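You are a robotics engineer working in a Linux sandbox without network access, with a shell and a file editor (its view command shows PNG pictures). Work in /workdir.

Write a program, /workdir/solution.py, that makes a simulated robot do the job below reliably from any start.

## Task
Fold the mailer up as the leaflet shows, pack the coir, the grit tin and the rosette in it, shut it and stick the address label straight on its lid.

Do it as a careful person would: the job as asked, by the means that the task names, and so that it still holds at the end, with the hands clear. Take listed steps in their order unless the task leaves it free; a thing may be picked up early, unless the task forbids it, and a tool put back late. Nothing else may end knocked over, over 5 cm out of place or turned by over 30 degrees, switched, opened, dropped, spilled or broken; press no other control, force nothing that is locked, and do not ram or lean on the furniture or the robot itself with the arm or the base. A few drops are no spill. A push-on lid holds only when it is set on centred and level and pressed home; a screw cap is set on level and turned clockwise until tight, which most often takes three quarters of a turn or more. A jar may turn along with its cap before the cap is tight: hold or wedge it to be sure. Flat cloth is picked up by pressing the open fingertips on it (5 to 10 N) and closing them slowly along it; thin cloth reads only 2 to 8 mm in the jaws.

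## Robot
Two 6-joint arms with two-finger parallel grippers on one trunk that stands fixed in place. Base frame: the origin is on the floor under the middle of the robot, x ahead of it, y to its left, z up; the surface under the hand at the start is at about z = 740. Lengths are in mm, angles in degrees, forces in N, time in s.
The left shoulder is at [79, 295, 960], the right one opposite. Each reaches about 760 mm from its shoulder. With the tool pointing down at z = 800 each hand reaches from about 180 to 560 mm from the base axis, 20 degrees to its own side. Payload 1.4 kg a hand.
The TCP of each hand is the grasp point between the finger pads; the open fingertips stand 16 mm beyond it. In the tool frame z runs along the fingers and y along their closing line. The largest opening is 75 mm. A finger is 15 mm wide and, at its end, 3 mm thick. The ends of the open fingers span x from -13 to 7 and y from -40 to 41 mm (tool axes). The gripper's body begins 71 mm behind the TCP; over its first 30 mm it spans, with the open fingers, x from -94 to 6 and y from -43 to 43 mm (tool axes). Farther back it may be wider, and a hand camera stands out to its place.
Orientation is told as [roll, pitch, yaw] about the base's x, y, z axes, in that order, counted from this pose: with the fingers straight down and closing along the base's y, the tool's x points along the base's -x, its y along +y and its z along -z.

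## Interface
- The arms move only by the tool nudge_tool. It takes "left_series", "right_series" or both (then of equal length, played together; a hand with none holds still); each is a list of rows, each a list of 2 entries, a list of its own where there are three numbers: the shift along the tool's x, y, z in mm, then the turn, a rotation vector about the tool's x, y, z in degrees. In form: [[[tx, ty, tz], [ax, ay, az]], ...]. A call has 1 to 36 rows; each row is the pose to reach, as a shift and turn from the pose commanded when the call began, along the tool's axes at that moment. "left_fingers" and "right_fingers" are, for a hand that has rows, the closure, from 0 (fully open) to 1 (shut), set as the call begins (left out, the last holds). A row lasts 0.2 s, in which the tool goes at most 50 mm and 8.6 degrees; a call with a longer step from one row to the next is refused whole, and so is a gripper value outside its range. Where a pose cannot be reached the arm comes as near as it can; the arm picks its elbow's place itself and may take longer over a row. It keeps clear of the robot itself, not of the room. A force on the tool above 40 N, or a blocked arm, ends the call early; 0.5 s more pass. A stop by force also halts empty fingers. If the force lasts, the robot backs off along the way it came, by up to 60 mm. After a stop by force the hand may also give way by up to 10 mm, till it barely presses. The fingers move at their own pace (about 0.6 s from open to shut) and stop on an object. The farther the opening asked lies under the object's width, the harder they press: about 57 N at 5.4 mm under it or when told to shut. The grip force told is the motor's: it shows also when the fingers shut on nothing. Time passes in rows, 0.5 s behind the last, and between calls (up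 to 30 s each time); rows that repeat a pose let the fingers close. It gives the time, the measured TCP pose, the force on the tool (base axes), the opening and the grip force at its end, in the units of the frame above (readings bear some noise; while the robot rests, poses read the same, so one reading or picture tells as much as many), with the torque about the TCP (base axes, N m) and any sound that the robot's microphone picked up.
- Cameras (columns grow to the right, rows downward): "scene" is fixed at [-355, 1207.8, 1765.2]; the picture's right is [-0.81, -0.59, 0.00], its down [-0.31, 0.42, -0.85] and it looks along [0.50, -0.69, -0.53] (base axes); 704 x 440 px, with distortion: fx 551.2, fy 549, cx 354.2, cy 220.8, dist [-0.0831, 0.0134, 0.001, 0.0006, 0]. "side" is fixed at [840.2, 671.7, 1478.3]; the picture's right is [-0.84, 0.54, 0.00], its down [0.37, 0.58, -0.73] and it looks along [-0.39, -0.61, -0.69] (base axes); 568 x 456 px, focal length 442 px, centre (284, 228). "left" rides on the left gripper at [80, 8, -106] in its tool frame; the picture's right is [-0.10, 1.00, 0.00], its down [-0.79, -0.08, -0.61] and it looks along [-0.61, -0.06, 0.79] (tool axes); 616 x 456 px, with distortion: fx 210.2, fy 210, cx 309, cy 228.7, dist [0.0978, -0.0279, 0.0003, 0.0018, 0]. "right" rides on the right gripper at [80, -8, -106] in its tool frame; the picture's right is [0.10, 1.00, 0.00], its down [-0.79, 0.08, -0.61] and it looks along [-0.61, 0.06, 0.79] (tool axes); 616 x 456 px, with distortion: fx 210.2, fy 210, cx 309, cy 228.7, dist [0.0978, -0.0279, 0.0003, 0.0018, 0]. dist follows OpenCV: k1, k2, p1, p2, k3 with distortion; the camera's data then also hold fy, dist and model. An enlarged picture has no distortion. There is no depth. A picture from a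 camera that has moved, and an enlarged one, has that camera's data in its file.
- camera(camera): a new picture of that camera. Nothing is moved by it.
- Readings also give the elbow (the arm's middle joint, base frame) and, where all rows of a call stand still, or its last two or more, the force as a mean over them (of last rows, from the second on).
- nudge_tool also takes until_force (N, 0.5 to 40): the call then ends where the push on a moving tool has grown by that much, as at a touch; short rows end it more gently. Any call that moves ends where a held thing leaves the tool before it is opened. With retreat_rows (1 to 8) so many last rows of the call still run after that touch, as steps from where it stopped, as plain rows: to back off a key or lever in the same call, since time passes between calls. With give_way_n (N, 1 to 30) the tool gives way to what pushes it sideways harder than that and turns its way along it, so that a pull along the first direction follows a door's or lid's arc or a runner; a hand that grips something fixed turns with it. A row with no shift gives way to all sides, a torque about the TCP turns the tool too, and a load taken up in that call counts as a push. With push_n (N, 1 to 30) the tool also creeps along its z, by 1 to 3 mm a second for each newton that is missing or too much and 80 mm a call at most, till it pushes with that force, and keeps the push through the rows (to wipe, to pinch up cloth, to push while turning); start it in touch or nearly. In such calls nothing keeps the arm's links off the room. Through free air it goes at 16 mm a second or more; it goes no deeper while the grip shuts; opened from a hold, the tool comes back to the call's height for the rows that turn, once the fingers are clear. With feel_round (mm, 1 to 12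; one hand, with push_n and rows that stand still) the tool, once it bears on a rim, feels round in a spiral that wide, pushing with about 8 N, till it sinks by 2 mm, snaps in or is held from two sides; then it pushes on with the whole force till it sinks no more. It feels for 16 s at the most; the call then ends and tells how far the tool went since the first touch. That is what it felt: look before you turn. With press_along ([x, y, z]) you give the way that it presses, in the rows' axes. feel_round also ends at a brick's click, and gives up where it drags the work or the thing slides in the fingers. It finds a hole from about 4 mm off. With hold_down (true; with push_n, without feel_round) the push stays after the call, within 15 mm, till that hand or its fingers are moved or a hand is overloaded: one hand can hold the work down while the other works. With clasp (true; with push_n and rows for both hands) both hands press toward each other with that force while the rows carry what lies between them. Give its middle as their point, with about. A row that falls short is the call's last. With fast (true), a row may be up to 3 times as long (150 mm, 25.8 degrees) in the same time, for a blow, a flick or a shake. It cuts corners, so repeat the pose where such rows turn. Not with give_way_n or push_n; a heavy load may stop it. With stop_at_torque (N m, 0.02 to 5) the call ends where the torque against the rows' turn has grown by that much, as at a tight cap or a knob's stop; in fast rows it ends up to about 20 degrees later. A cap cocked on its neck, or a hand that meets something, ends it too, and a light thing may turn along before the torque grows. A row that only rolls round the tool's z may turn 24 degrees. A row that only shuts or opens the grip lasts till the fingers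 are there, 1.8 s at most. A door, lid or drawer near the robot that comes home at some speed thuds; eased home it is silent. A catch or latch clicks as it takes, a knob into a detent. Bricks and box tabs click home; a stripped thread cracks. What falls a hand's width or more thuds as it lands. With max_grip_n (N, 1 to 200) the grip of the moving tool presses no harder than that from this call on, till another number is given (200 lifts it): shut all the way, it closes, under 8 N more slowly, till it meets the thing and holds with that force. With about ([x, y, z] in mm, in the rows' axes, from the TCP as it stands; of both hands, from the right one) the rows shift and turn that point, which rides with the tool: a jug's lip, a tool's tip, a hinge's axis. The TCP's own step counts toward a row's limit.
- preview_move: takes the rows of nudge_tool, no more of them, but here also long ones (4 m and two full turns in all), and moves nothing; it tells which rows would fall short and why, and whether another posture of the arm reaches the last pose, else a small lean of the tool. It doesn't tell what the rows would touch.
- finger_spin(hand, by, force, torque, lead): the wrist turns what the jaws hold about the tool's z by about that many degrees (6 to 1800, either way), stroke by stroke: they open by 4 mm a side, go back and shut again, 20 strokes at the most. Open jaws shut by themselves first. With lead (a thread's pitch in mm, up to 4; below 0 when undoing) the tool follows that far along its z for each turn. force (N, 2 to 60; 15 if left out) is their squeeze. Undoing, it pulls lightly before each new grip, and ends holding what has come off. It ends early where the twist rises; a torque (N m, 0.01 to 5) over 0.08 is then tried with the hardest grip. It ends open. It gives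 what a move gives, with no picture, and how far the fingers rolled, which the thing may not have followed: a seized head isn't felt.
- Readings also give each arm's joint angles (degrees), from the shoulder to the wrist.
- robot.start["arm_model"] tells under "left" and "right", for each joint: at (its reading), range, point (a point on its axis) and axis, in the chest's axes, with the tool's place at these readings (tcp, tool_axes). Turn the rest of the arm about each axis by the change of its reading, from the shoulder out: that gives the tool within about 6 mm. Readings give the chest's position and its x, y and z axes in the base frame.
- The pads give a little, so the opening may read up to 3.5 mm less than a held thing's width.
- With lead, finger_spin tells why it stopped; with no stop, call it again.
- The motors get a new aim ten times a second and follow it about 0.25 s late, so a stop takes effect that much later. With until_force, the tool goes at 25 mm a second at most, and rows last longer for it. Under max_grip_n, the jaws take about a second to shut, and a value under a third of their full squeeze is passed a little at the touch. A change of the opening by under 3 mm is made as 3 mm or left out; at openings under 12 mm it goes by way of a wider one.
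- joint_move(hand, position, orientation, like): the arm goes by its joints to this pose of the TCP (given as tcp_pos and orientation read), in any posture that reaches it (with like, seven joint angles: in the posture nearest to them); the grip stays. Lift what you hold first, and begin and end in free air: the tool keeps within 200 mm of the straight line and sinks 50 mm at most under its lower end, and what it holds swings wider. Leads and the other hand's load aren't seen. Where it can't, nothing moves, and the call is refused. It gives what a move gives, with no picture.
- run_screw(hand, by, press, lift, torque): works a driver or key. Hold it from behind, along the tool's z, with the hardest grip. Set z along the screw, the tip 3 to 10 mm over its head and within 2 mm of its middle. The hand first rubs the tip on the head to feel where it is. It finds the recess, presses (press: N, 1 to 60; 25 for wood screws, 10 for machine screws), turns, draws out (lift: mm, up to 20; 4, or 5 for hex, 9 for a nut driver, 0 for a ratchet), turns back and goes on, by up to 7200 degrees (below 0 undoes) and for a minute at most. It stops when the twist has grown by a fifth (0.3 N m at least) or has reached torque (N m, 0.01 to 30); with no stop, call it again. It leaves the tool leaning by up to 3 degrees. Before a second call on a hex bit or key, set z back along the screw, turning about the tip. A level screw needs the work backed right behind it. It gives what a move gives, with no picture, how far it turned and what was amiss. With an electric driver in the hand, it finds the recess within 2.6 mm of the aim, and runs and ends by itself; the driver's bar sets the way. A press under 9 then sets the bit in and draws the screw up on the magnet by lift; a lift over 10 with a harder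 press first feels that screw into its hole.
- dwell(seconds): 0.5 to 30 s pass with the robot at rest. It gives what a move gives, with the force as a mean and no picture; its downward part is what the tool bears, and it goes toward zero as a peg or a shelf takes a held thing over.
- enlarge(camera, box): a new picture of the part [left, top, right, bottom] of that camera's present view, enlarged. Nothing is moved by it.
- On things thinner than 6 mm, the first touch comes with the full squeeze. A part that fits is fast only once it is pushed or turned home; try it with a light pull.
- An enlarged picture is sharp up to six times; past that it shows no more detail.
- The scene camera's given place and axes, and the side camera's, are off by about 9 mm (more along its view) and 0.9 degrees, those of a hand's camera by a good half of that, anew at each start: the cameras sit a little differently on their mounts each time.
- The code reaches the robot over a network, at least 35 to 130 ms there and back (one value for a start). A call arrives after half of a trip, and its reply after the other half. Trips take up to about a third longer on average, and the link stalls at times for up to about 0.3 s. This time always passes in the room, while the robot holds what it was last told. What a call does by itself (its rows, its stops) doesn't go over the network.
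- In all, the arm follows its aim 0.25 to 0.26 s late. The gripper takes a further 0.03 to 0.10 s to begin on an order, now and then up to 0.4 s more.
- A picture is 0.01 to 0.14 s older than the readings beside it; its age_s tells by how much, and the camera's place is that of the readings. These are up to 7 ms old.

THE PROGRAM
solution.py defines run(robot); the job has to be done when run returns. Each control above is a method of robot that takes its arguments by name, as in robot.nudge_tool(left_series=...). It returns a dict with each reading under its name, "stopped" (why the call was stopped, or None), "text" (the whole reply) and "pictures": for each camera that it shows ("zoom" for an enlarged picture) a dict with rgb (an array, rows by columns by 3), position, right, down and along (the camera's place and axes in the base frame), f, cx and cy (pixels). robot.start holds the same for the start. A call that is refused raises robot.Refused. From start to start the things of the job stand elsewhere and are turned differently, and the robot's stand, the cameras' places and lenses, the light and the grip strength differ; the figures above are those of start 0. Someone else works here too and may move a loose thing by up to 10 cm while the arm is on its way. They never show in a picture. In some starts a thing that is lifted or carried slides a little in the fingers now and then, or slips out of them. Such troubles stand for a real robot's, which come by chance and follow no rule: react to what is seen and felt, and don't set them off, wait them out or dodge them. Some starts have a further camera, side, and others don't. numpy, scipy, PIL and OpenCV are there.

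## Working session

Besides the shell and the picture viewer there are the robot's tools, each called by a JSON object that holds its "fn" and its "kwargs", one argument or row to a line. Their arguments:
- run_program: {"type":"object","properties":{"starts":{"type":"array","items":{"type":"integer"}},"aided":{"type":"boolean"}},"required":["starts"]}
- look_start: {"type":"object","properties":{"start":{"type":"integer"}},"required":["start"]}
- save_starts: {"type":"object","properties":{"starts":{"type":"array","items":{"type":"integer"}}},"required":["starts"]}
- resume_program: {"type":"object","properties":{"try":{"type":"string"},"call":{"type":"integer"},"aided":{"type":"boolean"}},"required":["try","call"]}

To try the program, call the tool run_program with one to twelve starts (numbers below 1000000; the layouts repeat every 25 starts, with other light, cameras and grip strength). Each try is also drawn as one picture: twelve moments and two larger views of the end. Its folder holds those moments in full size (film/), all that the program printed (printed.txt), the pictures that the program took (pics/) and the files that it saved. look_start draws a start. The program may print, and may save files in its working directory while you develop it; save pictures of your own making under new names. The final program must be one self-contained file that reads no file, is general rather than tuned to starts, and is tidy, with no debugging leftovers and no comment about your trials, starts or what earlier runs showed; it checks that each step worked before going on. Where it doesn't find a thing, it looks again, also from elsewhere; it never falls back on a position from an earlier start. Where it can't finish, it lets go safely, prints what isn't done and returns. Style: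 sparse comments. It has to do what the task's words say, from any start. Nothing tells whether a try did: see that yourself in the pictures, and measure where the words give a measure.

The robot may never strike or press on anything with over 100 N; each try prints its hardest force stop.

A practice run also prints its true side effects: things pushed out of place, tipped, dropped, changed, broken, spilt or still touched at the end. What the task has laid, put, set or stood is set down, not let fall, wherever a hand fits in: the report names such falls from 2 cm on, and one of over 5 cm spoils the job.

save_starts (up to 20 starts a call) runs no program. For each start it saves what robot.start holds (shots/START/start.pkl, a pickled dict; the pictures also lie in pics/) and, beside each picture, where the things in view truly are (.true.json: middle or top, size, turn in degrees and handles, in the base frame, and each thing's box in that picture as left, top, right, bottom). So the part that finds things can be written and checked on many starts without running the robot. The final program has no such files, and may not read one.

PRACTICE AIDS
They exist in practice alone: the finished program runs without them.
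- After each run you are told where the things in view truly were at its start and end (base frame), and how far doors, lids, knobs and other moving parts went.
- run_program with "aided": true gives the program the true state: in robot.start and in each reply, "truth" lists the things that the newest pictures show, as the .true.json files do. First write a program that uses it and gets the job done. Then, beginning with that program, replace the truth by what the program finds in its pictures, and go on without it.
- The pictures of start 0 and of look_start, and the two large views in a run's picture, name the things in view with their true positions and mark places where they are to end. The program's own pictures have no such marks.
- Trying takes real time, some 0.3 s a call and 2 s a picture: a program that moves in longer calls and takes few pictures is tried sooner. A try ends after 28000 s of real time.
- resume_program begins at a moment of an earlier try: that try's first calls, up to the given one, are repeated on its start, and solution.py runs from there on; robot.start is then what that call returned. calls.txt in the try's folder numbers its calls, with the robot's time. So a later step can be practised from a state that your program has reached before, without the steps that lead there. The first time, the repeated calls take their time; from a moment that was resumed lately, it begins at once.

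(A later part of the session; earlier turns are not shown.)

```bash
cd /workdir && cat kin.py; sed -n 1,140p see.py
```

```text
import numpy as np, cv2
from scipy.spatial.transform import Rotation
from scipy.optimize import least_squares
from scipy.ndimage import gaussian_filter1d
L,R='left','right'
SG={L:1,R:-1}
OTHER={L:R,R:L}
TABLE=740.
def vec(*v): return np.array(v,float)
def norm(v,axis=None): return np.linalg.norm(v,axis=axis)
def unit(v): return np.asarray(v,float)/norm(v)
def sd(a): return np.sin(np.radians(a))
def cd(a): return np.cos(np.radians(a))
def rv(v): return cv2.Rodrigues(np.radians(vec(*v)))[0]
def logR(Q): return np.degrees(Rotation.from_matrix(Q).as_rotvec())
UP=vec(0,0,1)
DOWN=np.diag([-1.,1,-1])
TIP=vec(1,0,16)
EDGE=vec(7,0,16)
LIMITS=vec((-148,173),(-88,118),(2,175),(-88,88),(2,178),(-118,118))
STIFFNESS=vec(280,400,400,25,15,10)
def fk(h,q):
    "Points and axes of the six joints, then the TCP, and the tool's axes."
    y=300*SG[h]
    P=vec((60,y,919),(80,y,960),(80,y,1224),(325,y,1284),(325,y,1210),(325,y,1174.7),(281,y,1043.7))
    A=vec((0,0,-SG[h]),(0,1,0),(0,1,0),(0,1,0),(SG[h],0,0),(0,0,SG[h])); T=DOWN
    for i,angle in enumerate(q-vec(0,0,90,90,90,0)):
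        Q=rv(A[i]*angle); P[i+1:]=P[i]+(P[i+1:]-P[i])@Q.T; A[i+1:]=A[i+1:]@Q.T; T=Q@T
    return P,A,T
def ik(h,p,T):
    "Joint angles for a pose, and the margin that is left to the limits."
    W=p+T@(-44,0,-166.3)-(60,300*SG[h],960); az=np.degrees(np.arctan2(W[1],W[0])); Q=rv((0,0,-az)); W=Q@W; T=Q@T
    pitch=np.degrees(np.arctan2(-T[0,2],-T[2,2])); side=np.degrees(np.arcsin(np.clip(T[1,2],-1,1)))
    x,z=W[0]-20+74*sd(pitch),W[2]+74*cd(pitch); upper,fore,far=264,np.hypot(245,60),np.hypot(x,z)
    bend=np.degrees(np.arccos(np.clip((far**2-upper**2-fore**2)/(2*upper*fore),-1,1)))
    q2=np.degrees(np.arctan2(x,z)-np.arctan2(fore*sd(bend),upper+fore*cd(bend))); q3=bend+13.76
    Q=(rv((0,pitch,0))@rv((side,0,0))).T@T@DOWN
    q=vec(-SG[h]*az,q2,q3,180+pitch-q2-q3,90+SG[h]*side,SG[h]*np.degrees(np.arctan2(Q[1,0],Q[0,0])))
    return q,min((q-LIMITS[:,0]).min(),(LIMITS[:,1]-q).min(),(upper+fore-far)/2)
def axes(z,x):
    z=unit(z); x=unit(x-z*(x@z))
    return np.stack([x,np.cross(z,x),z],1)
# An arm's errors: joint offsets, shift and turn of its foot, shift and turn of its camera.
SPREAD=np.repeat([1.,2.5,4,.6,7,.5],3)
def true_pose(h,q,err):
    P,A,T=fk(h,q); sag=np.zeros(6)
    sag[3:5]=.0045*np.cross(A[3:5],P[6]+T@(-35,0,-95)-P[3:5])@-UP
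    P,A,T=fk(h,q+err[:6]+sag); Q=rv(err[9:12])
    return P[1]+err[6:9]+Q@(P[6]-P[1]),Q@T
def read_pose(h,pose,err,rounds=2):
    "What the readings show when the tool truly is at this pose."
    p,T=pose
    for _ in range(rounds):
        q=ik(h,p,T)[0]; P,_,T0=fk(h,q); p1,T1=true_pose(h,q,err); p,T=pose[0]+P[6]-p1,T0@T1.T@pose[1]
    return p,T
from kin import *
class Cam:
    "A picture and its camera."
    def __init__(s,p):
        s.rgb=p['rgb']; s.o=vec(*p['position'])
        s.R=Rotation.from_matrix(np.stack([p['right'],p['down'],p['along']],1)).as_matrix()
        s.f=vec(p['f'],p.get('fy',p['f'])); s.c=vec(p['cx'],p['cy']); s.dist=vec(*p.get('dist',[0]*5))
        I=np.log(s.rgb.astype(np.float32)+12); s.tone=I.mean(2); s.warm=I[...,0]-I[...,2]
        grey=(cv2.blur(s.warm,(3,3))<.2)&(s.tone<4.8)
        s.arm=cv2.dilate(cv2.morphologyEx(grey.astype(np.uint8),cv2.MORPH_OPEN,np.ones((7,7))),np.ones((9,9)))
        s.img=np.dstack([s.tone,1.6*cv2.GaussianBlur(s.warm,(0,0),.7),s.arm.astype(np.float32)])
    def px(s,X):
        d=(X-s.o)@s.R; z=np.maximum(d[...,2],1); x,y=np.clip(d[...,0]/z,-1.9,1.9),np.clip(d[...,1]/z,-1.9,1.9)
        k1,k2,p1,p2,k3=s.dist; r=np.minimum(x*x+y*y,3.2); g=1+k1*r+k2*r*r+k3*r**3
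        return np.stack([x*g+2*p1*x*y+p2*(r+2*x*x),y*g+p1*(r+2*y*y)+2*p2*x*y],-1)*s.f+s.c
    def ray(s,uv):
        K=np.array([[s.f[0],0,s.c[0]],[0,s.f[1],s.c[1]],[0,0,1]])
        n=cv2.undistortPointsIter(np.array(uv,float).reshape(-1,1,2),K,s.dist,None,None,(3,40,1e-8))[:,0]
        return (np.c_[n,np.ones(len(n))]@s.R.T).reshape(*np.shape(uv)[:-1],3)
    def on(s,uv,z): r=s.ray(uv); return s.o+r*(z-s.o[2])/r[...,2:]
    def at(s,uv,img=None):
        m=uv.reshape(len(uv),-1,2).astype(np.float32); img=s.img if img is None else img
        v=cv2.remap(img,m[...,0],m[...,1],cv2.INTER_LINEAR,borderValue=(0,0,1) if img is s.img else 0)
        return v.reshape(*uv.shape[:-1],*img.shape[2:])
def mirrored(P): return P+[(a,-b) for a,b in P[::-1]]
# For each panel: its parent, a point of its hinge, the hinge's axis and the flat outline.
PARTS={'base':(None,(0,0),(0,1,0),mirrored([(-64,103),(64,103)])),
 'front':('base',(-64,0),(0,1,0),mirrored([(-133.5,100),(-64,100)])),
 'back':('base',(64,0),(0,-1,0),mirrored([(64,100),(133,100)])),
 'lid':('back',(133,0),(0,-1,0),mirrored([(133,93),(258,93)])),
 'tuck':('lid',(258,0),(0,-1,0),mirrored([(258,87),(298,87),(309,84),(317,76),(320,65)]))}
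for g,k in ((1,'left'),(-1,'right')):
    for n,(parent,b,P) in {
        'front ear':('front',100,[(-67,100),(-67,157),(-71,161),(-116,161),(-128.5,136),(-131,100)]),
        'back ear':('back',100,[(67,100),(67,157),(71,161),(116,161),(128.5,136),(131,100)]),
        'wing':('lid',93,[(135,93),(136,100),(144,117),(161,137),(188,154),(230,154),(251,93)]),
        'outer':('base',103,[(-66,103),(-66,173),(66,173),(66,103)]),
        'top':(k+' outer',172,[(-63,172),(-63,179),(63,179),(63,172)]),
        'inner':(k+' top',179,[(-62,179),(-58.5,246),(58.5,246),(62,179)])}.items():
        PARTS[k+' '+n]=(parent,(0,g*b),(g,0,0),[(a,g*v) for a,v in P])
NAMES=list(PARTS)
def chain(n): return [n]+chain(PARTS[n][0]) if n else []
MOVES=np.array([[m in chain(n) for m in NAMES] for n in NAMES])
CUT,CREASE,SLOT=0,1,2
def edgelets():
    "The cuts, creases and slots in short pieces: panel, kind, middle, span and outward normal."
    E=[]
    def add(i,u,v,kind,out):
        n=max(1,round(norm(v-u)/13))
        E.extend(np.r_[i,kind,u+(v-u)*(j+.5)/n,0,(v-u)/n,0,out,0] for j in range(n))
    def along(n,u,v): return all(abs(np.cross(np.r_[w-PARTS[n][1],0],PARTS[n][2])[2])<1.5 for w in (u,v))
    for i,n in enumerate(NAMES):
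        P=np.array(PARTS[n][3],float)
        for u,v in zip(P,np.roll(P,-1,0)):
            out=unit([u[1]-v[1],v[0]-u[0]]); out*=np.sign(out@(u-P.mean(0)))
            if i and along(n,u,v): add(i,u,v,CREASE,out)
            elif norm(u-v)>7.5 and not any(PARTS[m][0]==n and along(m,u,v) for m in NAMES): add(i,u,v,CUT,out)
    for a in (-34,34):
        for b in (-96.7,96.7):
            add(0,vec(a-12,b),vec(a+12,b),SLOT,vec(0,1))
            for e in (-1,1): add(0,vec(a+13.2*e,b-1.2),vec(a+13.2*e,b+1.2),CUT,vec(-e,0))
    E=np.array(E)
    return E[:,0].astype(int),E[:,1].astype(int),E[:,2:5],E[:,5:8],E[:,8:]
PANEL,KIND,MID,SPAN,OUT=edgelets()
def sides(P):
    P=np.array(P,float); N=(np.roll(P,-1,0)-P)[:,::-1]*(1,-1); N/=norm(N,1)[:,None]
    N*=np.sign(((P-P.mean(0))*N).sum(1))[:,None]
    return N,(N*P).sum(1)
SIDES=[sides(PARTS[n][3]) for n in NAMES]
class Mailer:
    "The mailer's place, axes and hinge angles."
    def __init__(s,o,R,angles=()): s.o=vec(*o); s.R=np.array(R); s.A=dict.fromkeys(NAMES,0.)|dict(angles)
    def copy(s): return Mailer(s.o,s.R,s.A)  #D
    def panels(s):
        P={}
        for n,(parent,p,axis,_) in PARTS.items():
            Rp,tp=P[parent] if parent else (s.R,s.o+1.5*s.R[:,2]); Q=rv(vec(*axis)*s.A[n]); p=vec(*p,0)
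            P[n]=Rp@Q,tp+Rp@(p-Q@p)
        return np.array([v[0] for v in P.values()]),np.array([v[1] for v in P.values()])
    def edges(s,eye):
        "Middles and spans of the edge pieces, on the faces that are turned to the eye."
        Q,t=s.panels(); Qe=Q[PANEL]; turn=lambda V:np.einsum('nij,nj->ni',Qe,V)
        X=turn(MID)+t[PANEL]; N=Qe[:,:,2]
        return X+1.5*N*np.sign(((eye-X)*N).sum(1))[:,None],turn(SPAN)
    def hidden(s,eye,X,slack=5):
        out=np.zeros(len(X),bool); far=norm(X-eye,1)
        for Q,t,(N,c) in zip(*s.panels(),SIDES):
            e=(eye-t)@Q; x=(X-t)@Q; k=e[2]/(e[2]-x[:,2]+1e-9); hit=e[:2]+(x[:,:2]-e[:2])*k[:,None]
            out|=(k>0)&((1-k)*far>slack)&(abs(x[:,2])>1.6)&((hit@N.T-c).max(1)<1.5)
        return out
def smooth(P,sigma,order=0):
    return gaussian_filter1d(P,sigma,1,order=order,mode='nearest')
def profiles(cam,box,reach):
    "For each visible edge piece, how much the picture looks like it at each distance across it."
    X,T=box.edges(cam.o); U=cam.px(X[:,None]+T[:,None]*np.linspace(-.4,.4,7)[:,None]); u=U[:,3]; t=U[:,6]-U[:,0]
    size=norm(t,1); n=t[:,::-1]*(1,-1)/(size[:,None]+1e-9); H,W=cam.tone.shape
    ok=~box.hidden(cam.o,X)&(abs(u-(W/2,H/2))<(W/2-4,H/2-4)).all(1)&((X-cam.o)@cam.R[:,2]>30)&(size>.5)
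    i=np.flatnonzero(ok); d=np.arange(-reach,reach+.1,.5)
    if not len(i): return i,n[i],d,np.zeros((0,len(d))),0
    P=cam.at(U[i,None]+n[i,None,None]*d[:,None,None]).mean(2)
    step=2*norm(smooth(P[...,:2],1.6,1),2)
    outward=np.einsum('nij,nj->ni',box.panels()[0][PANEL[i]],OUT[i]); scale=norm(cam.px(X[i]+outward)-u[i],1)
    widths=np.array([2.5,4,6,9]); pick=abs(np.log(widths/(4.5*scale[:,None]+1e-3))).argmin(1)
    valley=np.stack([w*w*smooth(P[...,0],w,2) for w in widths])[pick,np.arange(len(i))]
    flat=(KIND[i]==SLOT)|(KIND[i]==CREASE)&(abs(np.array(list(box.A.values())))[PANEL[i]]<15)
    g=np.where(flat[:,None],np.maximum(valley,0)/np.where(KIND[i]==SLOT,.12,.02)[:,None],step/.05)
    peak=(g>=np.roll(g,1,1))&(g>np.roll(g,-1,1))&(smooth(P[...,2],2)<.02)
    apart=u[i,None]-u[i]; across=abs((apart*n[i]).sum(2)); along=abs((apart*t[i]).sum(2))/size[i]
    piled=((across<2.5)&(along<.3*(size[i]+size[i,None]))&(abs(n[i]@n[i].T)>.9)).sum(1)
    weight=np.minimum(1,.3+size[i]/8)/piled; in_view=((cam.at(u[i,None])[:,0,2]<.1)/piled).sum()
    return i,n[i],d,peak*g*g/(1+g*g)*weight[:,None],in_view
def twists(box,X,i):
    "How points of the panels move for a unit of each of the mailer's parameters."
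    Q,t=box.panels(); J=np.zeros((len(X),3,5+len(NAMES))); J[:,:,:3]=np.eye(3)
    for k in range(3): J[:,:,3+k]=np.cross(np.eye(3)[k],X-box.o)*np.pi/180
    for k,n in enumerate(NAMES[1:],1):
        J[:,:,5+k]=np.cross(Q[k]@PARTS[n][2],X-t[k]-Q[k]@(*PARTS[n][1],0))*np.pi/180*MOVES[PANEL[i],k][:,None]
    return J
def grad(cam,X,n): return np.stack([((cam.px(X+e*.1)-cam.px(X))*n).sum(1)*10 for e in np.eye(3)],1)
def fit(cam,box,B,sigmas=(6,4,2.5,1.5,1,.8),z=None):
    """Moves the mailer onto the picture's edges. The columns of B are the changes of
    (x, y, z, turn about x, y, z, hinge angles) that one standard deviation allows."""
    z=np.zeros(B.shape[1]) if z is None else z; now=moved(box,B@z)
    for sigma in sigmas:
        i,n,d,g,count=profiles(cam,now,int(2.5*sigma+8))
        if len(i)<8: return box,0.,0
        X=now.edges(cam.o)[0][i]; J=np.einsum('ni,nij->nj',grad(cam,X,n),twists(now,X,i))@B; z0=z
        for _ in range(6):
            w=g*np.exp(-.5*((d-(J@(z-z0))[:,None])/sigma)**2); total=w.sum(1)
            aim=(w@d)/(total+1e-9)+J@z0; k=total/(total+.3)/max(sigma,1.5)**2
            z=np.linalg.solve(J.T*k@J+np.eye(len(z)),J.T*k@aim)
        now=moved(box,B@z)
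    good=(g*np.exp(-.5*((d-(J@(z-z0))[:,None])/sigma)**2)).max(1)
    now.z=z
    now.good=(i,good)  #D
    return now,good.sum()-z@z/4,count
def moved(box,v): return Mailer(box.o+v[:3],rv(v[3:6])@box.R,{n:box.A[n]+a for n,a in zip(NAMES,np.r_[0,v[6:]])})
def about(box,point,shift,turn):
    "Parameter changes for shifts and for turns about a point."
    B=np.zeros((5+len(NAMES),6)); B[:3,:3]=np.eye(3)*shift; B[3:6,3:]=np.eye(3)*turn
```

```bash
cd /workdir && cat > m3.py <<'EOF'
import sys,glob,cv2,numpy as np
ims=[]
for n in sys.argv[1:]:
    r,k=n.split(':')
    f=glob.glob(f'runs/{r if "_" in r else "183_start"+r}/pics/{k}*.png')[0]
    im=cv2.resize(cv2.imread(f),(616,456)); cv2.putText(im,n,(5,20),0,.6,(0,255,255),2); ims.append(im)
while len(ims)%3: ims.append(ims[0]*0)
cv2.imwrite('v/a.png',np.vstack([np.hstack(ims[i:i+3]) for i in range(0,len(ims),3)]))
EOF
python3 m3.py 1004:278 1000:129 1002:128 1003:142 1007:110 1008:122 1009:153 1010:124 1011:143
```

```text
(no output)
```

View /workdir/v/a.png

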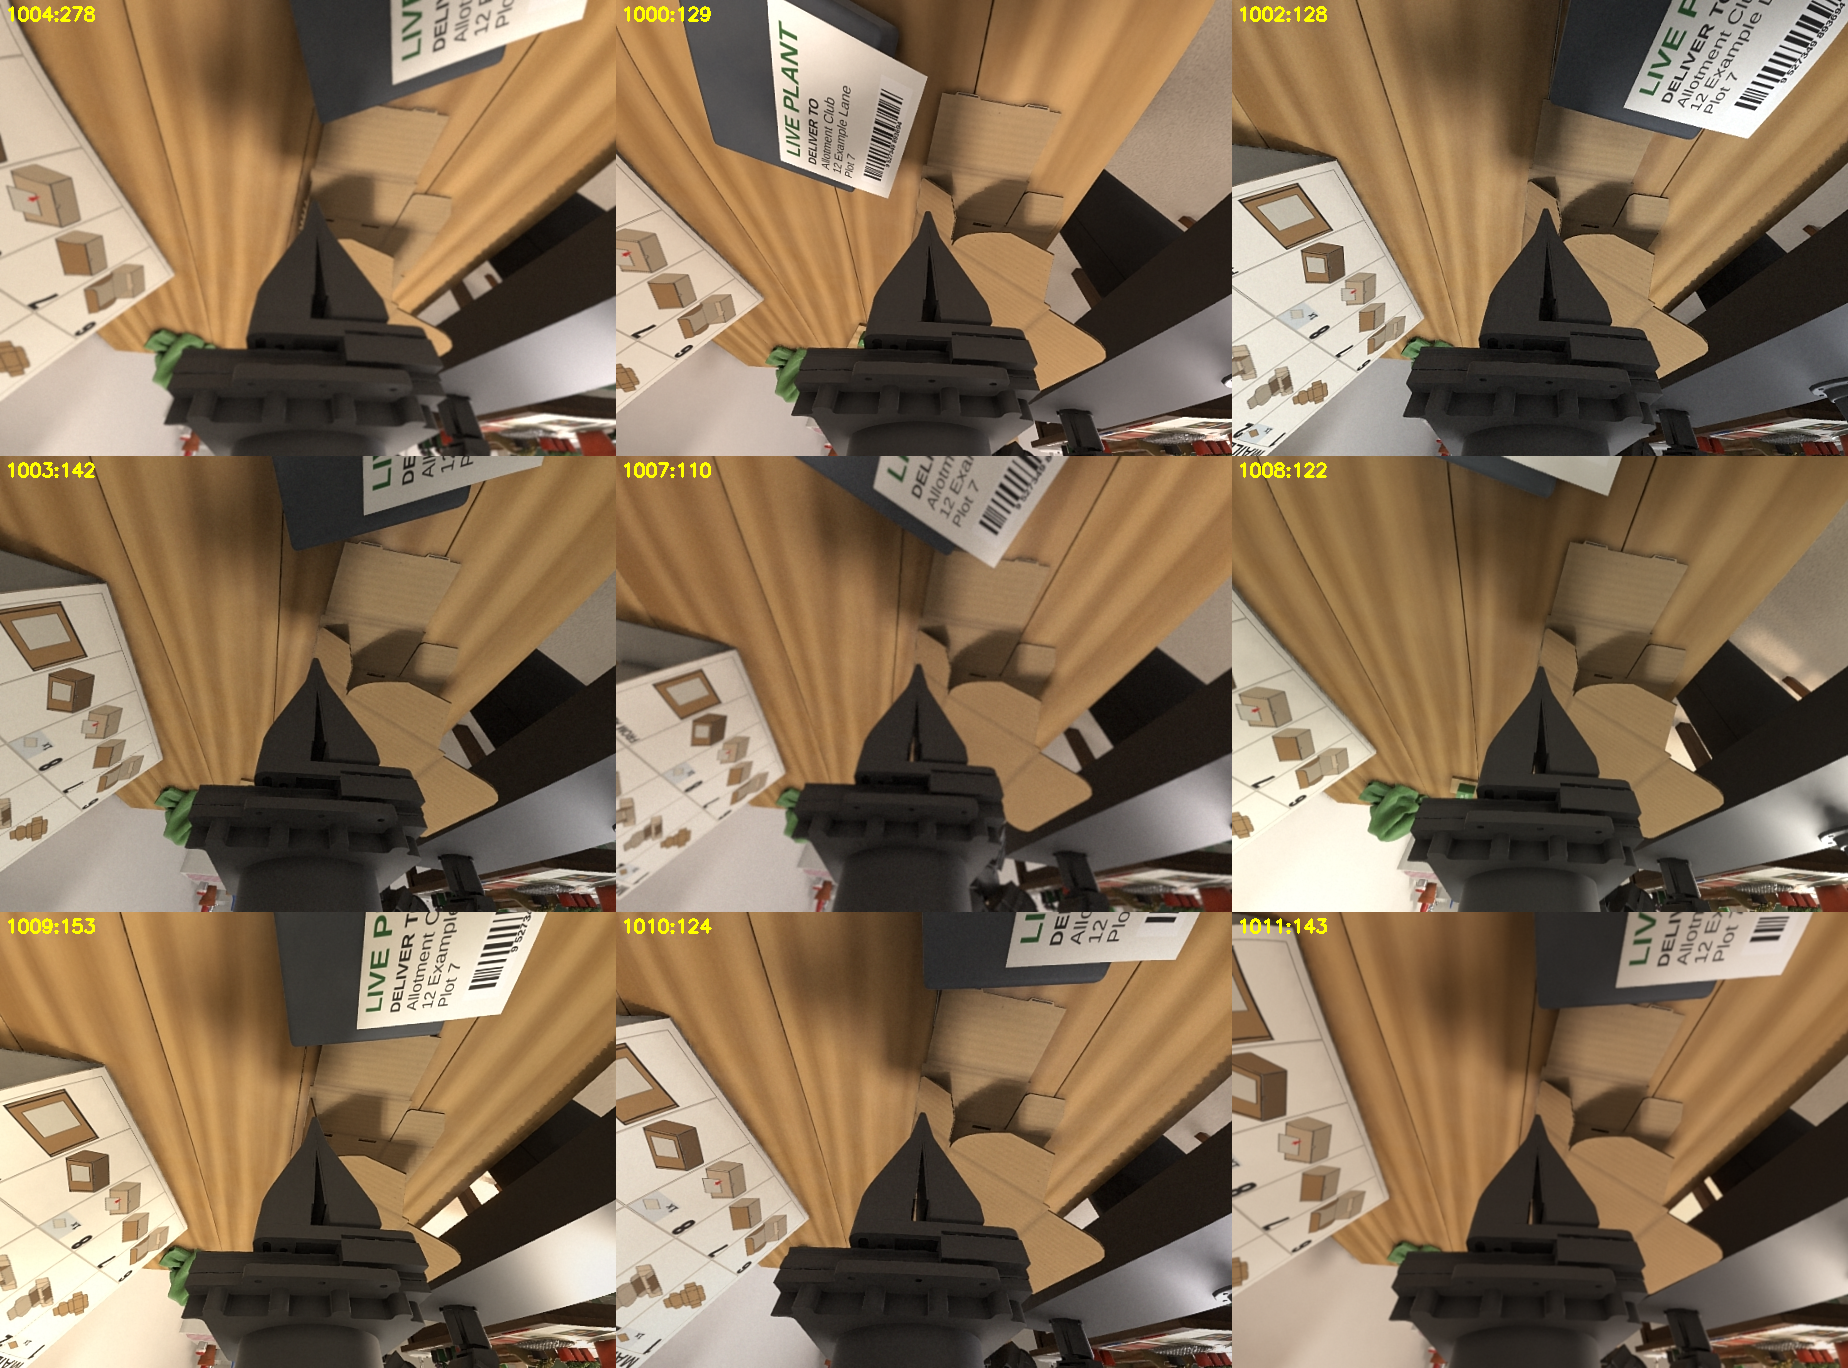

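```bash
cd /workdir && cat sg; for r in $(ls -d runs/17[5-9]_* runs/18[0-2]_* 2>/dev/null); do [ -f $r/log.txt ] || continue; n=$(basename $r); l=$(W=400 ./sg $n crease_back raise_front 2>/dev/null | grep -m1 "crease_back.*LOOK" | cut -c1-120); m=$(W=400 ./sg $n crease_back raise_front 2>/dev/null | grep crease_back | grep -o " back=[0-9]*" | tr -d '\n' | sed 's/back=//g'); f=$(W=400 ./sg $n crease_back raise_front 2>/dev/null | grep -c FORCE); [ -n "$l" ] && echo "$n | $l |$m | F$f"; done | sed 's/crease_back:[0-9]* LOOK//' | cut -c1-190
```

```text
#!/bin/bash
# sg run_start from [to]
sed -n "/== $2/,/== ${3:-zzz}/p" /workdir/runs/$(ls /workdir/runs | grep "^$1\$")/log.txt | sed 's/(1 is at the shoulder)//; s/(the readings are from after.*//; s/; the commanded pose is now.*//; s/the force on the tool passed its limit/FORCE/; s/stopped in row/row/' | cut -c1-${W:-170}
176_start25 | 103  R q0.37 err 0 -3 r-0.4 t0 back=137/98? lid=12/10? Lwin=-5/-6 | 137 138 144 150 154 160 163 143 | F0
176_start27 | 213  R q0.38 err -2 -3 r1.0 t4 back=139/91? lid=9/17? Lwin=-5/-4 | 139 137 142 148 151 156 161 137 | F0
176_start29 | 93  R q0.28 err 1 -1 r-0.7 t0 back=129/85? lid=3/25? Lwin=-5/-2 | 129 108 139 144 149 152 143 133 | F1
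176_start30 | 93  L q0.35 err 1 4 r-0.5 t0 back=134/83? lid=15/13 Rwin=-1/-6 | 134 135 141 148 151 155 161 142 | F0
176_start31 | 104  L q0.31 err -1 -1 r1.0 t0 back=135/99? lid=12/9 Rwin=-5/-5 | 135 138 143 148 153 156 154 137 | F1
176_start32 | 90  R q0.40 err 1 -1 r0.8 t0 back=137/96? lid=12/11 Lwin=-5/-6 | 137 138 142 148 152 155 161 143 | F0
176_start33 | 100  R q0.42 err 1 -1 r-0.0 t0 back=138/100? lid=9/9? Lwin=-5/-7 | 138 138 143 149 153 158 162 140 | F0
176_start34 | 131  R q0.32 err -1 0 r1.1 t0 back=137/92? lid=13/18? Lwin=-5/-7 | 137 137 142 150 154 160 162 142 | F0
176_start35 | 180  R q0.43 err 0 -1 r0.8 t0 back=135/82? lid=14/14 Lwin=-5/-6 | 135 135 142 149 153 159 162 146 | F0
176_start37 | 101  R q0.31 err -2 -1 r-0.4 t0 back=137/100? lid=10/9 Lwin=-3/-6 | 137 138 143 149 152 157 162 141 | F0
176_start45 | 101  L q0.32 err 1 1 r-0.3 t0 back=135/96? lid=13/11 Rwin=-2/-7 | 135 138 142 149 152 156 162 143 | F0
176_start49 | 274  L q0.43 err 4 3 r-0.1 t0 back=137/98? lid=10/10 Rwin=-5/-6 | 137 138 143 149 153 158 162 143 | F0
179_start50 | 101  R q0.37 err -1 -2 r-0.6 t0 back=136/89? lid=12/12 Lwin=-5/-6 | 136 136 142 149 152 158 162 143 | F0
179_start52 | 112  R q0.31 err 1 -4 r-0.4 t0 back=135/103? lid=12/4? Lwin=-13/-8 | 135 136 142 148 152 155 161 136 | F0
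179_start54 | 90  R q0.36 err -2 -1 r0.3 t0 back=133/98? lid=3/4 Lwin=-12/-2 | 133 133 139 142 146 151 156 163 157 | F0
179_start55 | 96  L q0.29 err 0 3 r-0.7 t0 back=136/101? lid=10/9 Rwin=-5/-7 | 136 138 142 148 151 155 160 138 | F0
179_start56 | 103  L q0.44 err 2 -1 r-0.3 t0 back=136/100? lid=11/10 Rwin=-5/-5 | 136 138 142 149 152 158 162 142 | F0
179_start57 | 90  R q0.37 err 1 -1 r0.3 t0 back=137/100? lid=10/10 Lwin=-5/-6 | 137 138 142 149 152 156 161 142 | F0
179_start59 | 115  R q0.29 err 0 0 r0.0 t0 back=137/92? lid=12/18? Lwin=-4/-7 | 137 136 140 143 148 155 162 | F1
179_start62 | 104  R q0.30 err 2 -3 r-0.5 t0 back=138/99? lid=9/10? Lwin=5/-5 | 138 138 143 149 152 157 162 144 | F0
179_start66 | 128  R q0.35 err 2 -2 r-1.2 t0 back=137/98? lid=11/12 Lwin=-5/-8 | 137 137 142 148 151 155 160 163 142 | F0
179_start70 | 100  L q0.47 err -1 1 r-0.7 t0 back=134/91? lid=14/12 Rwin=-5/-7 | 134 137 143 149 152 158 162 143 | F0
179_start72 | 126  R q0.33 err -1 -2 r0.1 t0 back=137/99? lid=11/10 Lwin=-8/-7 | 137 138 142 149 152 156 161 141 | F0
179_start74 | 178  L q0.36 err 4 3 r0.2 t0 back=134/88? lid=15/13 Rwin=-5/-6 | 134 136 142 149 153 158 162 145 | F0
180_start51 | 90  R q0.43 err 2 -1 r-0.2 t0 back=136/92? lid=11/12 Lwin=-5/-5 | 136 136 141 148 152 156 162 142 | F0
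180_start53 | 272  R q0.30 err 0 -2 r0.2 t0 back=135/100? lid=10/9 Lwin=0/-6 | 135 136 142 148 151 155 161 136 | F0
180_start60 | 102  R q0.44 err 1 -2 r-0.6 t0 back=136/87? lid=13/13 Lwin=-5/-7 | 136 136 142 149 154 160 162 144 | F0
180_start61 | 117  R q0.29 err 2 -3 r-0.8 t0 back=137/98? lid=10/9 Lwin=-12/-5 | 137 138 143 146 151 154 159 162 145 | F1
180_start65 | 104  R q0.29 err 0 -1 r-1.0 t0 back=136/86? lid=13/13 Lwin=-5/-6 | 136 136 142 149 152 156 162 144 | F0
180_start67 | 90  L q0.45 err 0 1 r-0.4 t0 back=135/97? lid=13/12 Rwin=-5/-7 | 135 137 142 149 152 156 161 142 | F0
180_start68 | 102  R q0.42 err 1 0 r0.2 t0 back=135/91? lid=12/11 Lwin=-5/-7 | 135 136 142 149 152 156 162 142 | F0
180_start69 | 103  L q0.30 err 3 0 r0.4 t0 back=134/91? lid=14/12 Rwin=-1/-6 | 134 136 142 149 152 157 162 142 | F0
180_start71 | 102  R q0.45 err 2 -2 r-0.4 t0 back=138/102? lid=10/10 Lwin=-5/-8 | 138 138 143 149 152 156 162 141 | F0
180_start77 | 125  R q0.39 err 1 -2 r0.6 t0 back=137/89? lid=11/21? Lwin=-5/-6 | 137 137 142 149 153 158 162 142 | F0
180_start82 | 89  R q0.29 err 0 -1 r0.6 t0 back=136/92? lid=12/12 Lwin=-5/-6 | 136 137 142 149 152 157 162 143 | F0
180_start87 | 115  R q0.39 err 2 -2 r-0.9 t0 back=137/98? lid=10/10 Lwin=-5/-6 | 137 138 142 149 152 156 162 141 | F0
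181_start28 | 217  R q0.43 err 2 -2 r-0.2 t0 back=137/94? lid=11/11 Lwin=-5/-5 | 137 136 142 149 152 156 161 143 | F0
181_start36 | 136  R q0.25 err 3 -3 r-0.9 t0 back=137/99? lid=11/10 Lwin=-2/-5 | 137 136 138 142 149 152 157 162 139 | F0
181_start40 | 105  R q0.44 err 1 -2 r-0.5 t0 back=138/101? lid=10/10 Lwin=-5/-7 | 138 138 142 148 152 156 161 141 | F0
181_start42 | 87  L q0.41 err 0 2 r0.1 t0 back=136/101? lid=11/10 Rwin=-5/-7 | 136 138 142 148 151 155 161 139 | F0
181_start75 | 101  R q0.39 err -1 -2 r-0.7 t0 back=135/83? lid=14/14 Lwin=-5/-6 | 135 136 143 150 154 161 147 | F0
181_start79 | 92  R q0.27 err 0 0 r-0.3 t0 back=104/82? lid=53/56 Lwin=-8/-7 | 104 104 142 146 153 162 155 134 | F2
181_start80 | 93  L q0.33 err 1 4 r0.1 t0 back=135/93? lid=13/12 Rwin=-7/-5 | 135 137 142 149 152 157 162 142 | F0
181_start81 | 103  L q0.36 err 1 1 r-0.0 t0 back=135/102? lid=12/7? Rwin=-5/-6 | 135 138 142 149 152 157 162 141 | F0
181_start84 | 131  R q0.21 err 1 1 r-0.2 t0 back=111/82? lid=46/29? Lwin=7/-5 | 111 | F0
181_start85 | 207  R q0.26 err 2 0 r-0.3 t0 back=136/88? lid=13/13 Lwin=-3/-6 | 136 138 | F0
181_start95 | 104  R q0.43 err 0 -3 r-0.5 t0 back=136/102? lid=10/9 Lwin=-5/-8 | 136 137 141 148 151 155 161 137 | F0
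181_start99 | 116  L q0.42 err 3 0 r0.1 t0 back=135/88? lid=13/12 Rwin=-5/-7 | 135 136 142 149 154 160 163 145 | F0
182_start101 | 92  R q0.45 err -1 -1 r0.6 t0 back=135/86? lid=13/13 Lwin=-5/-7 | 135 136 142 149 153 158 163 144 | F0
182_start102 | 110  R q0.32 err 0 -2 r1.0 t0 back=138/97? lid=9/9 Lwin=-5/-7 | 138 138 143 149 153 158 162 138 | F0
182_start106 | 89  L q0.44 err 0 2 r0.7 t0 back=136/99? lid=12/10 Rwin=-5/-6 | 136 138 143 150 153 159 163 143 | F0
182_start108 | 106  R q0.43 err 1 -2 r0.2 t0 back=137/100? lid=9/8? Lwin=-5/-7 | 137 137 142 148 151 155 161 139 | F0
182_start109 | 128  R q0.37 err 0 2 r0.1 t0 back=116/88? lid=38/22? Lwin=-5/-7 | 116 132 140 147 152 162 146 | F1
182_start110 | 104  R q0.31 err 1 -2 r-0.1 t0 back=136/84? lid=13/14 Lwin=4/-6 | 136 135 142 149 152 157 162 144 | F0
182_start113 | 104  R q0.34 err 0 -3 r-0.5 t0 back=136/93? lid=12/12 Lwin=-5/-6 | 136 137 142 148 152 156 162 144 | F0
182_start114 | 128  R q0.41 err 2 -3 r0.0 t0 back=136/99? lid=10/9? Lwin=-5/-6 | 136 138 142 149 152 156 161 140 | F0
182_start116 | 115  R q0.38 err 1 -4 r0.0 t0 back=138/100? lid=9/10 Lwin=-5/-7 | 138 138 142 148 152 156 161 141 | F0
182_start123 | 101  R q0.35 err 0 -2 r0.5 t0 back=136/95? lid=12/14? Lwin=12/-4 | 136 137 142 148 152 156 162 142 | F0
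182_start124 | 132  L q0.32 err 4 2 r0.7 t0 back=134/86? lid=15/12 Rwin=-5/-6 | 134 136 142 149 153 159 163 144 | F0
182_start79 | 93  R q0.26 err -2 -1 r-0.5 t0 back=109/89? lid=45/20? Lwin=-6/-5 | 109 135 142 150 153 162 133 | F3
```

```bash
cd /workdir && for n in 182_start101 182_start116 182_start109 181_start79 181_start84 179_start54 179_start59 176_start29; do echo "### $n"; W=210 ./sg $n raise_back raise_front | grep -E "raise_back:.*go L|crease_back" | head -12; done
```

```text
### 182_start101
80 raise_back:116 go L 148 138 101 F -4 -2 4 w2.1 back=38 lid=10 Lwin=18
82 raise_back:118 go L 149 134 104 F -1 1 2 w2.1 R -25 25 43 F -5 3 1 w0 back=42 lid=4 x=401 y=-18 yaw=5
88 raise_back:119 go L 48 138 125 F 0 10 11 w2.3 back=84 lid=27 Lwin=1
91 raise_back:121 go L -36 142 85 F 0 2 8 w2.3 R 62 194 132 F -7 2 0 w0 lid=13 Lwin=-7 y=-32 yaw=-0
== crease_back /91 t=150
92 crease_back:125 LOOK R q0.45 err -1 -1 r0.6 t0 back=135/86? lid=13/13 Lwin=-5/-7
93 crease_back:130 go R 22 51 56 F -7 4 1 w0 back=136
94 crease_back:132 go L -33 142 88 F -3 -5 0 w2.1 R 12 52 45 F 0 0 16 w0 back=142 lid=-0 Lbe=-9 Lwin=-9 Rbe=-9 x=405 y=-30
95 crease_back:132 go L -40 141 78 F -6 4 12 w2.3 R 3 54 34 F 4 -1 27 w0 back=149 lid=-6 Lbe=-26 Rbe=-26
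96 crease_back:132 go L -43 141 74 F -5 2 10 w2.3 R 1 55 27 F 4 -2 32 w0 back=153 lid=-9 Lbe=-38 Rbe=-38
97 crease_back:132 go L -45 141 70 F 1 -2 1 w2.3 R -1 56 21 F 3 -2 33 w0 back=158 lid=-16 Lbe=-59 Rbe=-59
98 crease_back:132 go L -46 142 66 F 1 -7 -1 w2.1 R -2 56 16 F -2 -2 32 w0 back=163 lid=-21 Rbe=-77
### 182_start116
103 raise_back:116 go L 143 136 104 F -3 -1 5 w2 back=43 lid=7 Lwin=19 x=300 y=3
105 raise_back:118 go L 146 132 105 F -7 -1 1 w2 R -32 27 43 F -5 3 2 w0 x=408 y=-4 yaw=5
111 raise_back:119 go L 37 138 123 F -2 8 15 w2 back=95 lid=14 Lwin=2
114 raise_back:121 go L -33 141 83 F 1 1 6 w2.3 R 54 203 131 F -5 1 -1 w0 Lbe=-3 Lwin=-7 Rbe=-3 x=402 y=-16
== crease_back /114 t=185
115 crease_back:125 LOOK R q0.38 err 1 -4 r0.0 t0 back=138/100? lid=9/10 Lwin=-5/-7
116 crease_back:130 go R 23 54 58 F -9 5 1 w0 back=138
117 crease_back:132 go L -28 142 87 F -2 -4 -2 w2 R 8 55 44 F 4 -2 12 w0 back=142 lid=-2 Lbe=-10 Rbe=-10 x=406
118 crease_back:132 go L -35 142 77 F -5 1 9 w2 R 1 56 34 F 3 -1 25 w0 back=148 lid=-6 Lbe=-25 Rbe=-25 yaw=1
119 crease_back:132 go L -38 142 73 F -5 1 10 w2 R -2 57 26 F 2 -2 29 w0 back=152 lid=-9 Lbe=-36 Rbe=-36
120 crease_back:132 go L -39 142 70 F 0 0 1 w2 R -5 57 22 F 2 -2 29 w0 back=156 lid=-14 Lbe=-52 Lwin=-9 Rbe=-52
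121 crease_back:132 go L -38 142 66 F 1 -5 -2 w2 R -6 59 17 F 1 0 28 w0 back=161 lid=-20 Rbe=-71
### 182_start109
117 raise_back:116 go L 138 140 106 F -6 -5 3 w2.2 back=44 lid=6 Lwin=18 x=311 y=71 yaw=-2
119 raise_back:118 go L 144 140 104 F -10 -4 2 w2.2 R -19 30 45 F -4 5 1 w0 Lwin=21 x=379 y=76 yaw=1
124 raise_back:119 go L 39 141 122 F -1 13 11 w2.2 back=88 lid=22 Lwin=5
127 raise_back:121 go L -14 141 92 F -6 16 12 w2.5 R 60 214 131 F -7 3 -1 w0 Lwin=-7 x=382
== crease_back /127 t=196
128 crease_back:125 LOOK R q0.37 err 0 2 r0.1 t0 back=116/88? lid=38/22? Lwin=-5/-7
129 crease_back:130 go R 11 49 62 F -1 0 5 w0 back=132 lid=19 x=390 yaw=-1
130 crease_back:132 go L -33 141 82 F -11 17 6 w2.2 R 5 48 54 F 5 -5 14 w0 back=140 lid=7 Lbe=-4 Rbe=-4 !! left h..(row 3: joint 6 at its end ; short by 3.0 mm and 2.0 degrees)
131 crease_back:132 go L -39 141 76 F -17 20 15 w2.2 R -2 48 43 F 4 -1 28 w0 back=147 lid=-2 Lbe=-19 Rbe=-19 x=393 y=74 !! left h..(row 5: joint 6 at its end ; short by 4.0 mm and 2.0 degrees)
132 crease_back:132 go L -42 140 72 F -13 21 13 w2.2 R -7 50 33 F 0 3 30 w0 back=152 lid=-8 Lbe=-33 Rbe=-33 !! left h..(row 3: joint 6 at its end ; short by 3.0 mm and 1.0 degrees)
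133 crease_back:132 go L -43 143 64 F -5 10 7 w2.2 R -5 47 29 F 1 0 14 w0 back=162 lid=-20 Rbe=-75 !! left h..(row 5: joint 6 at its end ; short by 5.0 mm and 2.0 degrees) !! row 6 (right hand): FORCE at 46 N 
134 crease_back:132 go L -43 142 63 F -10 15 8 w2.2 R -6 49 23 F 4 -1 24 w0 Lwin=-10 Rbe=-78 !! left h..(row 3: joint 6 at its end ; short by 3.0 mm and 1.0 degrees)
### 181_start79
81 raise_back:116 go L 144 134 101 F -4 -3 4 w2.2 back=41 lid=8 Lwin=17 x=313
83 raise_back:118 go L 148 135 100 F -9 -3 2 w2.2 R -19 27 45 F -5 5 2 w0 x=365 y=93 yaw=8
88 raise_back:119 go L 48 137 121 F -1 8 11 w2.2 back=83 lid=27 Lwin=3
91 raise_back:121 go L -3 138 92 F -5 6 12 w2.3 R 51 214 133 F -8 3 -1 w0 lid=55 Lwin=-7
== crease_back /91 t=154
92 crease_back:125 LOOK R q0.27 err 0 0 r-0.3 t0 back=104/82? lid=53/56 Lwin=-8/-7
93 crease_back:130 go R 20 49 79 F -3 -1 27 w0 back=104
94 crease_back:132 go L -33 139 83 F 1 4 -4 w2.2 R -6 50 54 F 0 -1 24 w0 back=142 lid=2 Lbe=-8 Rbe=-9 x=379 yaw=6
95 crease_back:132 go L -35 138 80 F -1 5 4 w2.2 R -6 50 48 F 3 -2 24 w0 back=146 lid=-2 Lbe=-18 Rbe=-18 !! left h..(row 2: joint 6 at its end ; short by 4.0 mm and 0.0 degrees)
96 crease_back:132 go L -40 138 72 F -1 7 3 w2.2 R 6 50 35 F 1 0 14 w9.7 back=153 lid=-11 Lbe=-45 Rbe=-45 !! row 10 (right hand): FORCE at 43 N 
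97 crease_back:132 go L -41 139 66 F 3 1 -4 w2.2 R -3 52 22 F 3 -1 27 w0 back=162 lid=-21 Lbe=-71 Lwin=-9 Rbe=-71 x=376 !! left h..(row 6: joint 6 at its end ; short by 4.0 mm and 1.0 degrees)
98 crease_back:132 go L -41 139 65 F -5 1 4 w2.2 R 0 50 25 F 2 -1 15 w0 Rbe=-79 !! left h..(row 4: joint 6 at its end ; short by 3.0 mm and 1.0 degrees) !! row 5 (right hand): FORCE at 42 N 
### 181_start84
120 raise_back:116 go L 142 137 103 F -2 -1 3 w1.9 back=42 lid=7 Lwin=18 x=314
122 raise_back:118 go L 146 139 101 F -10 -3 2 w1.9 R -19 33 44 F -5 6 1 w0 Lwin=22 Rout=-3 x=378 y=77 tilt=2
127 raise_back:119 go L 47 138 121 F -1 10 12 w2.2 back=82 lid=28 Lwin=5
130 raise_back:121 go L -1 138 92 F -2 11 12 w2.9 R 59 217 133 F -6 3 -1 w0 Lwin=-5
== crease_back /130 t=196
131 crease_back:125 LOOK R q0.21 err 1 1 r-0.2 t0 back=111/82? lid=46/29? Lwin=7/-5
FAILED crease_back the mailer is not to be seen as it should be
### 179_start54
79 raise_back:115 go L 144 134 103 F -5 -3 4 w2.1 back=43 lid=8 Lwin=18 x=313 y=86
81 raise_back:117 go L 146 135 103 F -3 0 1 w2.1 R -24 31 43 F -6 5 1 w0 x=369 y=106 yaw=7
86 raise_back:118 go L 37 138 122 F 0 7 16 w2.1 back=95 lid=15 Lwin=3 x=371
89 raise_back:120 go L -23 141 90 F -3 7 7 w2.1 R 63 200 131 F -7 4 -1 w0 lid=3 Lwin=-2 y=92 !! left h..(row 9: joint 6 at its end ; short by 10.0 mm and 5.0 degrees)
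== crease_back /89 t=144
90 crease_back:124 LOOK R q0.36 err -2 -1 r0.3 t0 back=133/98? lid=3/4 Lwin=-12/-2
91 crease_back:129 go R 19 51 57 F -10 8 0 w0 back=133
92 crease_back:131 go L -28 140 86 F -11 9 8 w2.1 R 13 50 49 F 7 -5 9 w0 back=139 lid=-2 Lbe=-4 Rbe=-4 x=370 yaw=3 !! left h..(row 3: joint 6 at its end ; short by 4.0 mm and 2.0 degrees)
93 crease_back:131 go L -29 140 83 F -9 14 11 w2.1 R 11 50 46 F 6 -4 14 w0 back=142 lid=-5 Lbe=-10 Lwin=-4 Rbe=-10 !! left h..(row 2: joint 6 at its end ; short by 3.0 mm and 1.0 degrees)
94 crease_back:131 go L -32 139 78 F -12 18 16 w2.1 R 5 51 40 F 5 -3 19 w0 back=146 lid=-8 Lbe=-20 Rbe=-20 !! left h..(row 3: joint 6 at its end ; short by 4.0 mm and 1.0 degrees)
95 crease_back:131 go L -36 139 74 F -14 19 15 w2.1 R 2 53 32 F 5 -2 28 w0 back=151 lid=-12 Lbe=-31 Rbe=-31 !! left h..(row 3: joint 6 at its end ; short by 3.0 mm and 1.0 degrees)
96 crease_back:131 go L -38 139 69 F -11 17 13 w2.1 R -2 53 23 F 2 1 34 w0 back=156 lid=-18 Lbe=-49 Lwin=-6 Rbe=-49 x=372 !! left h..(row 3: joint 6 at its end ; short by 4.0 mm and 1.0 degrees)
### 179_start59
104 raise_back:115 go L 140 140 103 F -4 -4 3 w2.3 back=44 lid=6 Lwin=17 x=313
106 raise_back:117 go L 143 139 103 F -10 -2 1 w1.9 R -21 32 44 F -4 6 1 w0 Lwin=22 Lout=2 Rout=-4 x=366 tilt=2
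111 raise_back:118 go L 39 141 120 F -4 10 15 w2.3 back=92 lid=16 Lwin=5
114 raise_back:120 go L -30 141 81 F -5 12 8 w2.3 R 51 211 133 F -7 3 0 w0 Lwin=-7 Lout=-0 x=376 y=72
== crease_back /114 t=175
115 crease_back:124 LOOK R q0.29 err 0 0 r0.0 t0 back=137/92? lid=12/18? Lwin=-4/-7
116 crease_back:129 go R 22 51 59 F -9 8 -1 w0 back=136 lid=13 Lbe=-2 Rbe=-2
117 crease_back:131 go L -31 140 82 F -9 14 5 w2.3 R 12 51 49 F -2 5 4 w0 back=140 lid=6 Lbe=-6 Rbe=-6 x=380 !! left h..(row 3: joint 6 at its end ; short by 4.0 mm and 2.0 degrees)
118 crease_back:131 go L -33 140 79 F -8 13 6 w2.3 R 8 52 44 F 6 -2 14 w0 back=143 lid=1 Lbe=-12 Rbe=-12 !! left h..(row 3: joint 6 at its end ; short by 3.0 mm and 1.0 degrees)
119 crease_back:131 go L -35 141 74 F -16 15 17 w2.3 R 2 53 36 F 5 -1 26 w0 back=148 lid=-5 Lbe=-24 Rbe=-24 y=70 !! left h..(row 4: joint 6 at its end ; short by 4.0 mm and 1.0 degrees)
120 crease_back:131 go L -39 139 69 F -12 18 13 w2.3 R -2 54 24 F 8 -1 32 w0 back=155 lid=-13 Lbe=-41 Rbe=-41 yaw=-1 !! left h..(row 4: joint 6 at its end ; short by 3.0 mm and 1.0 degrees)
121 crease_back:131 go L -41 139 63 F -5 14 4 w2.3 R -7 54 15 F 6 0 36 w0 back=162 lid=-23 Rbe=-73 !! left h..(row 3: joint 6 at its end ; short by 3.0 mm and 1.0 degrees)
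### 176_start29
82 raise_back:115 go L 142 137 101 F -4 -3 3 w2 back=41 lid=8 Lwin=18 x=313
84 raise_back:117 go L 144 138 102 F -9 -3 2 w2 R -20 26 45 F -5 6 1 w0 Lwin=20 x=365 y=92 yaw=6
89 raise_back:118 go L 45 139 121 F -1 8 13 w2 back=86 lid=24 Lwin=5
92 raise_back:120 go L -7 140 90 F -3 14 12 w2.9 R 58 212 132 F -7 3 -1 w0 Lwin=-2
== crease_back /92 t=150
93 crease_back:124 LOOK R q0.28 err 1 -1 r-0.7 t0 back=129/85? lid=3/25? Lwin=-5/-2
94 crease_back:129 go R 20 50 77 F -3 0 27 w0 back=108 lid=49 Lwin=-6 x=367
95 crease_back:131 go L -34 141 79 F -6 13 1 w2.3 R -3 50 61 F 3 -6 16 w0 back=139 lid=11 Lbe=-3 Rbe=-3 x=380 yaw=3 !! left h..(row 2: joint 6 at its end ; short by 4.0 mm and 2.0 degrees)
96 crease_back:131 go L -40 140 76 F -7 13 3 w2.3 R -8 52 54 F 1 -2 25 w0 back=144 lid=4 Lbe=-12 Rbe=-12 !! left h..(row 3: joint 6 at its end ; short by 3.0 mm and 1.0 degrees)
97 crease_back:131 go L -40 141 74 F -5 9 3 w2.3 R -9 50 52 F 2 -4 15 w0 back=149 lid=-3 Lbe=-28 Rbe=-28 !! left h..(row 5: joint 6 at its end ; short by 4.0 mm and 1.0 degrees) !! row 6 (right hand): FORCE at 
98 crease_back:131 go L -40 141 74 F -5 7 4 w2.3 R -12 51 48 F 4 -3 22 w0 Lbe=-32 Rbe=-32 !! left h..(row 2: joint 6 at its end ; short by 4.0 mm and 2.0 degrees)
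99 crease_back:131 go L -41 141 72 F -4 5 0 w2.3 R -15 51 44 F 4 -4 28 w0 back=152 lid=-7 Lbe=-39 Lwin=-8 Rbe=-39 !! left h..(row 2: joint 6 at its end ; short by 3.0 mm and 2.0 degrees)
```

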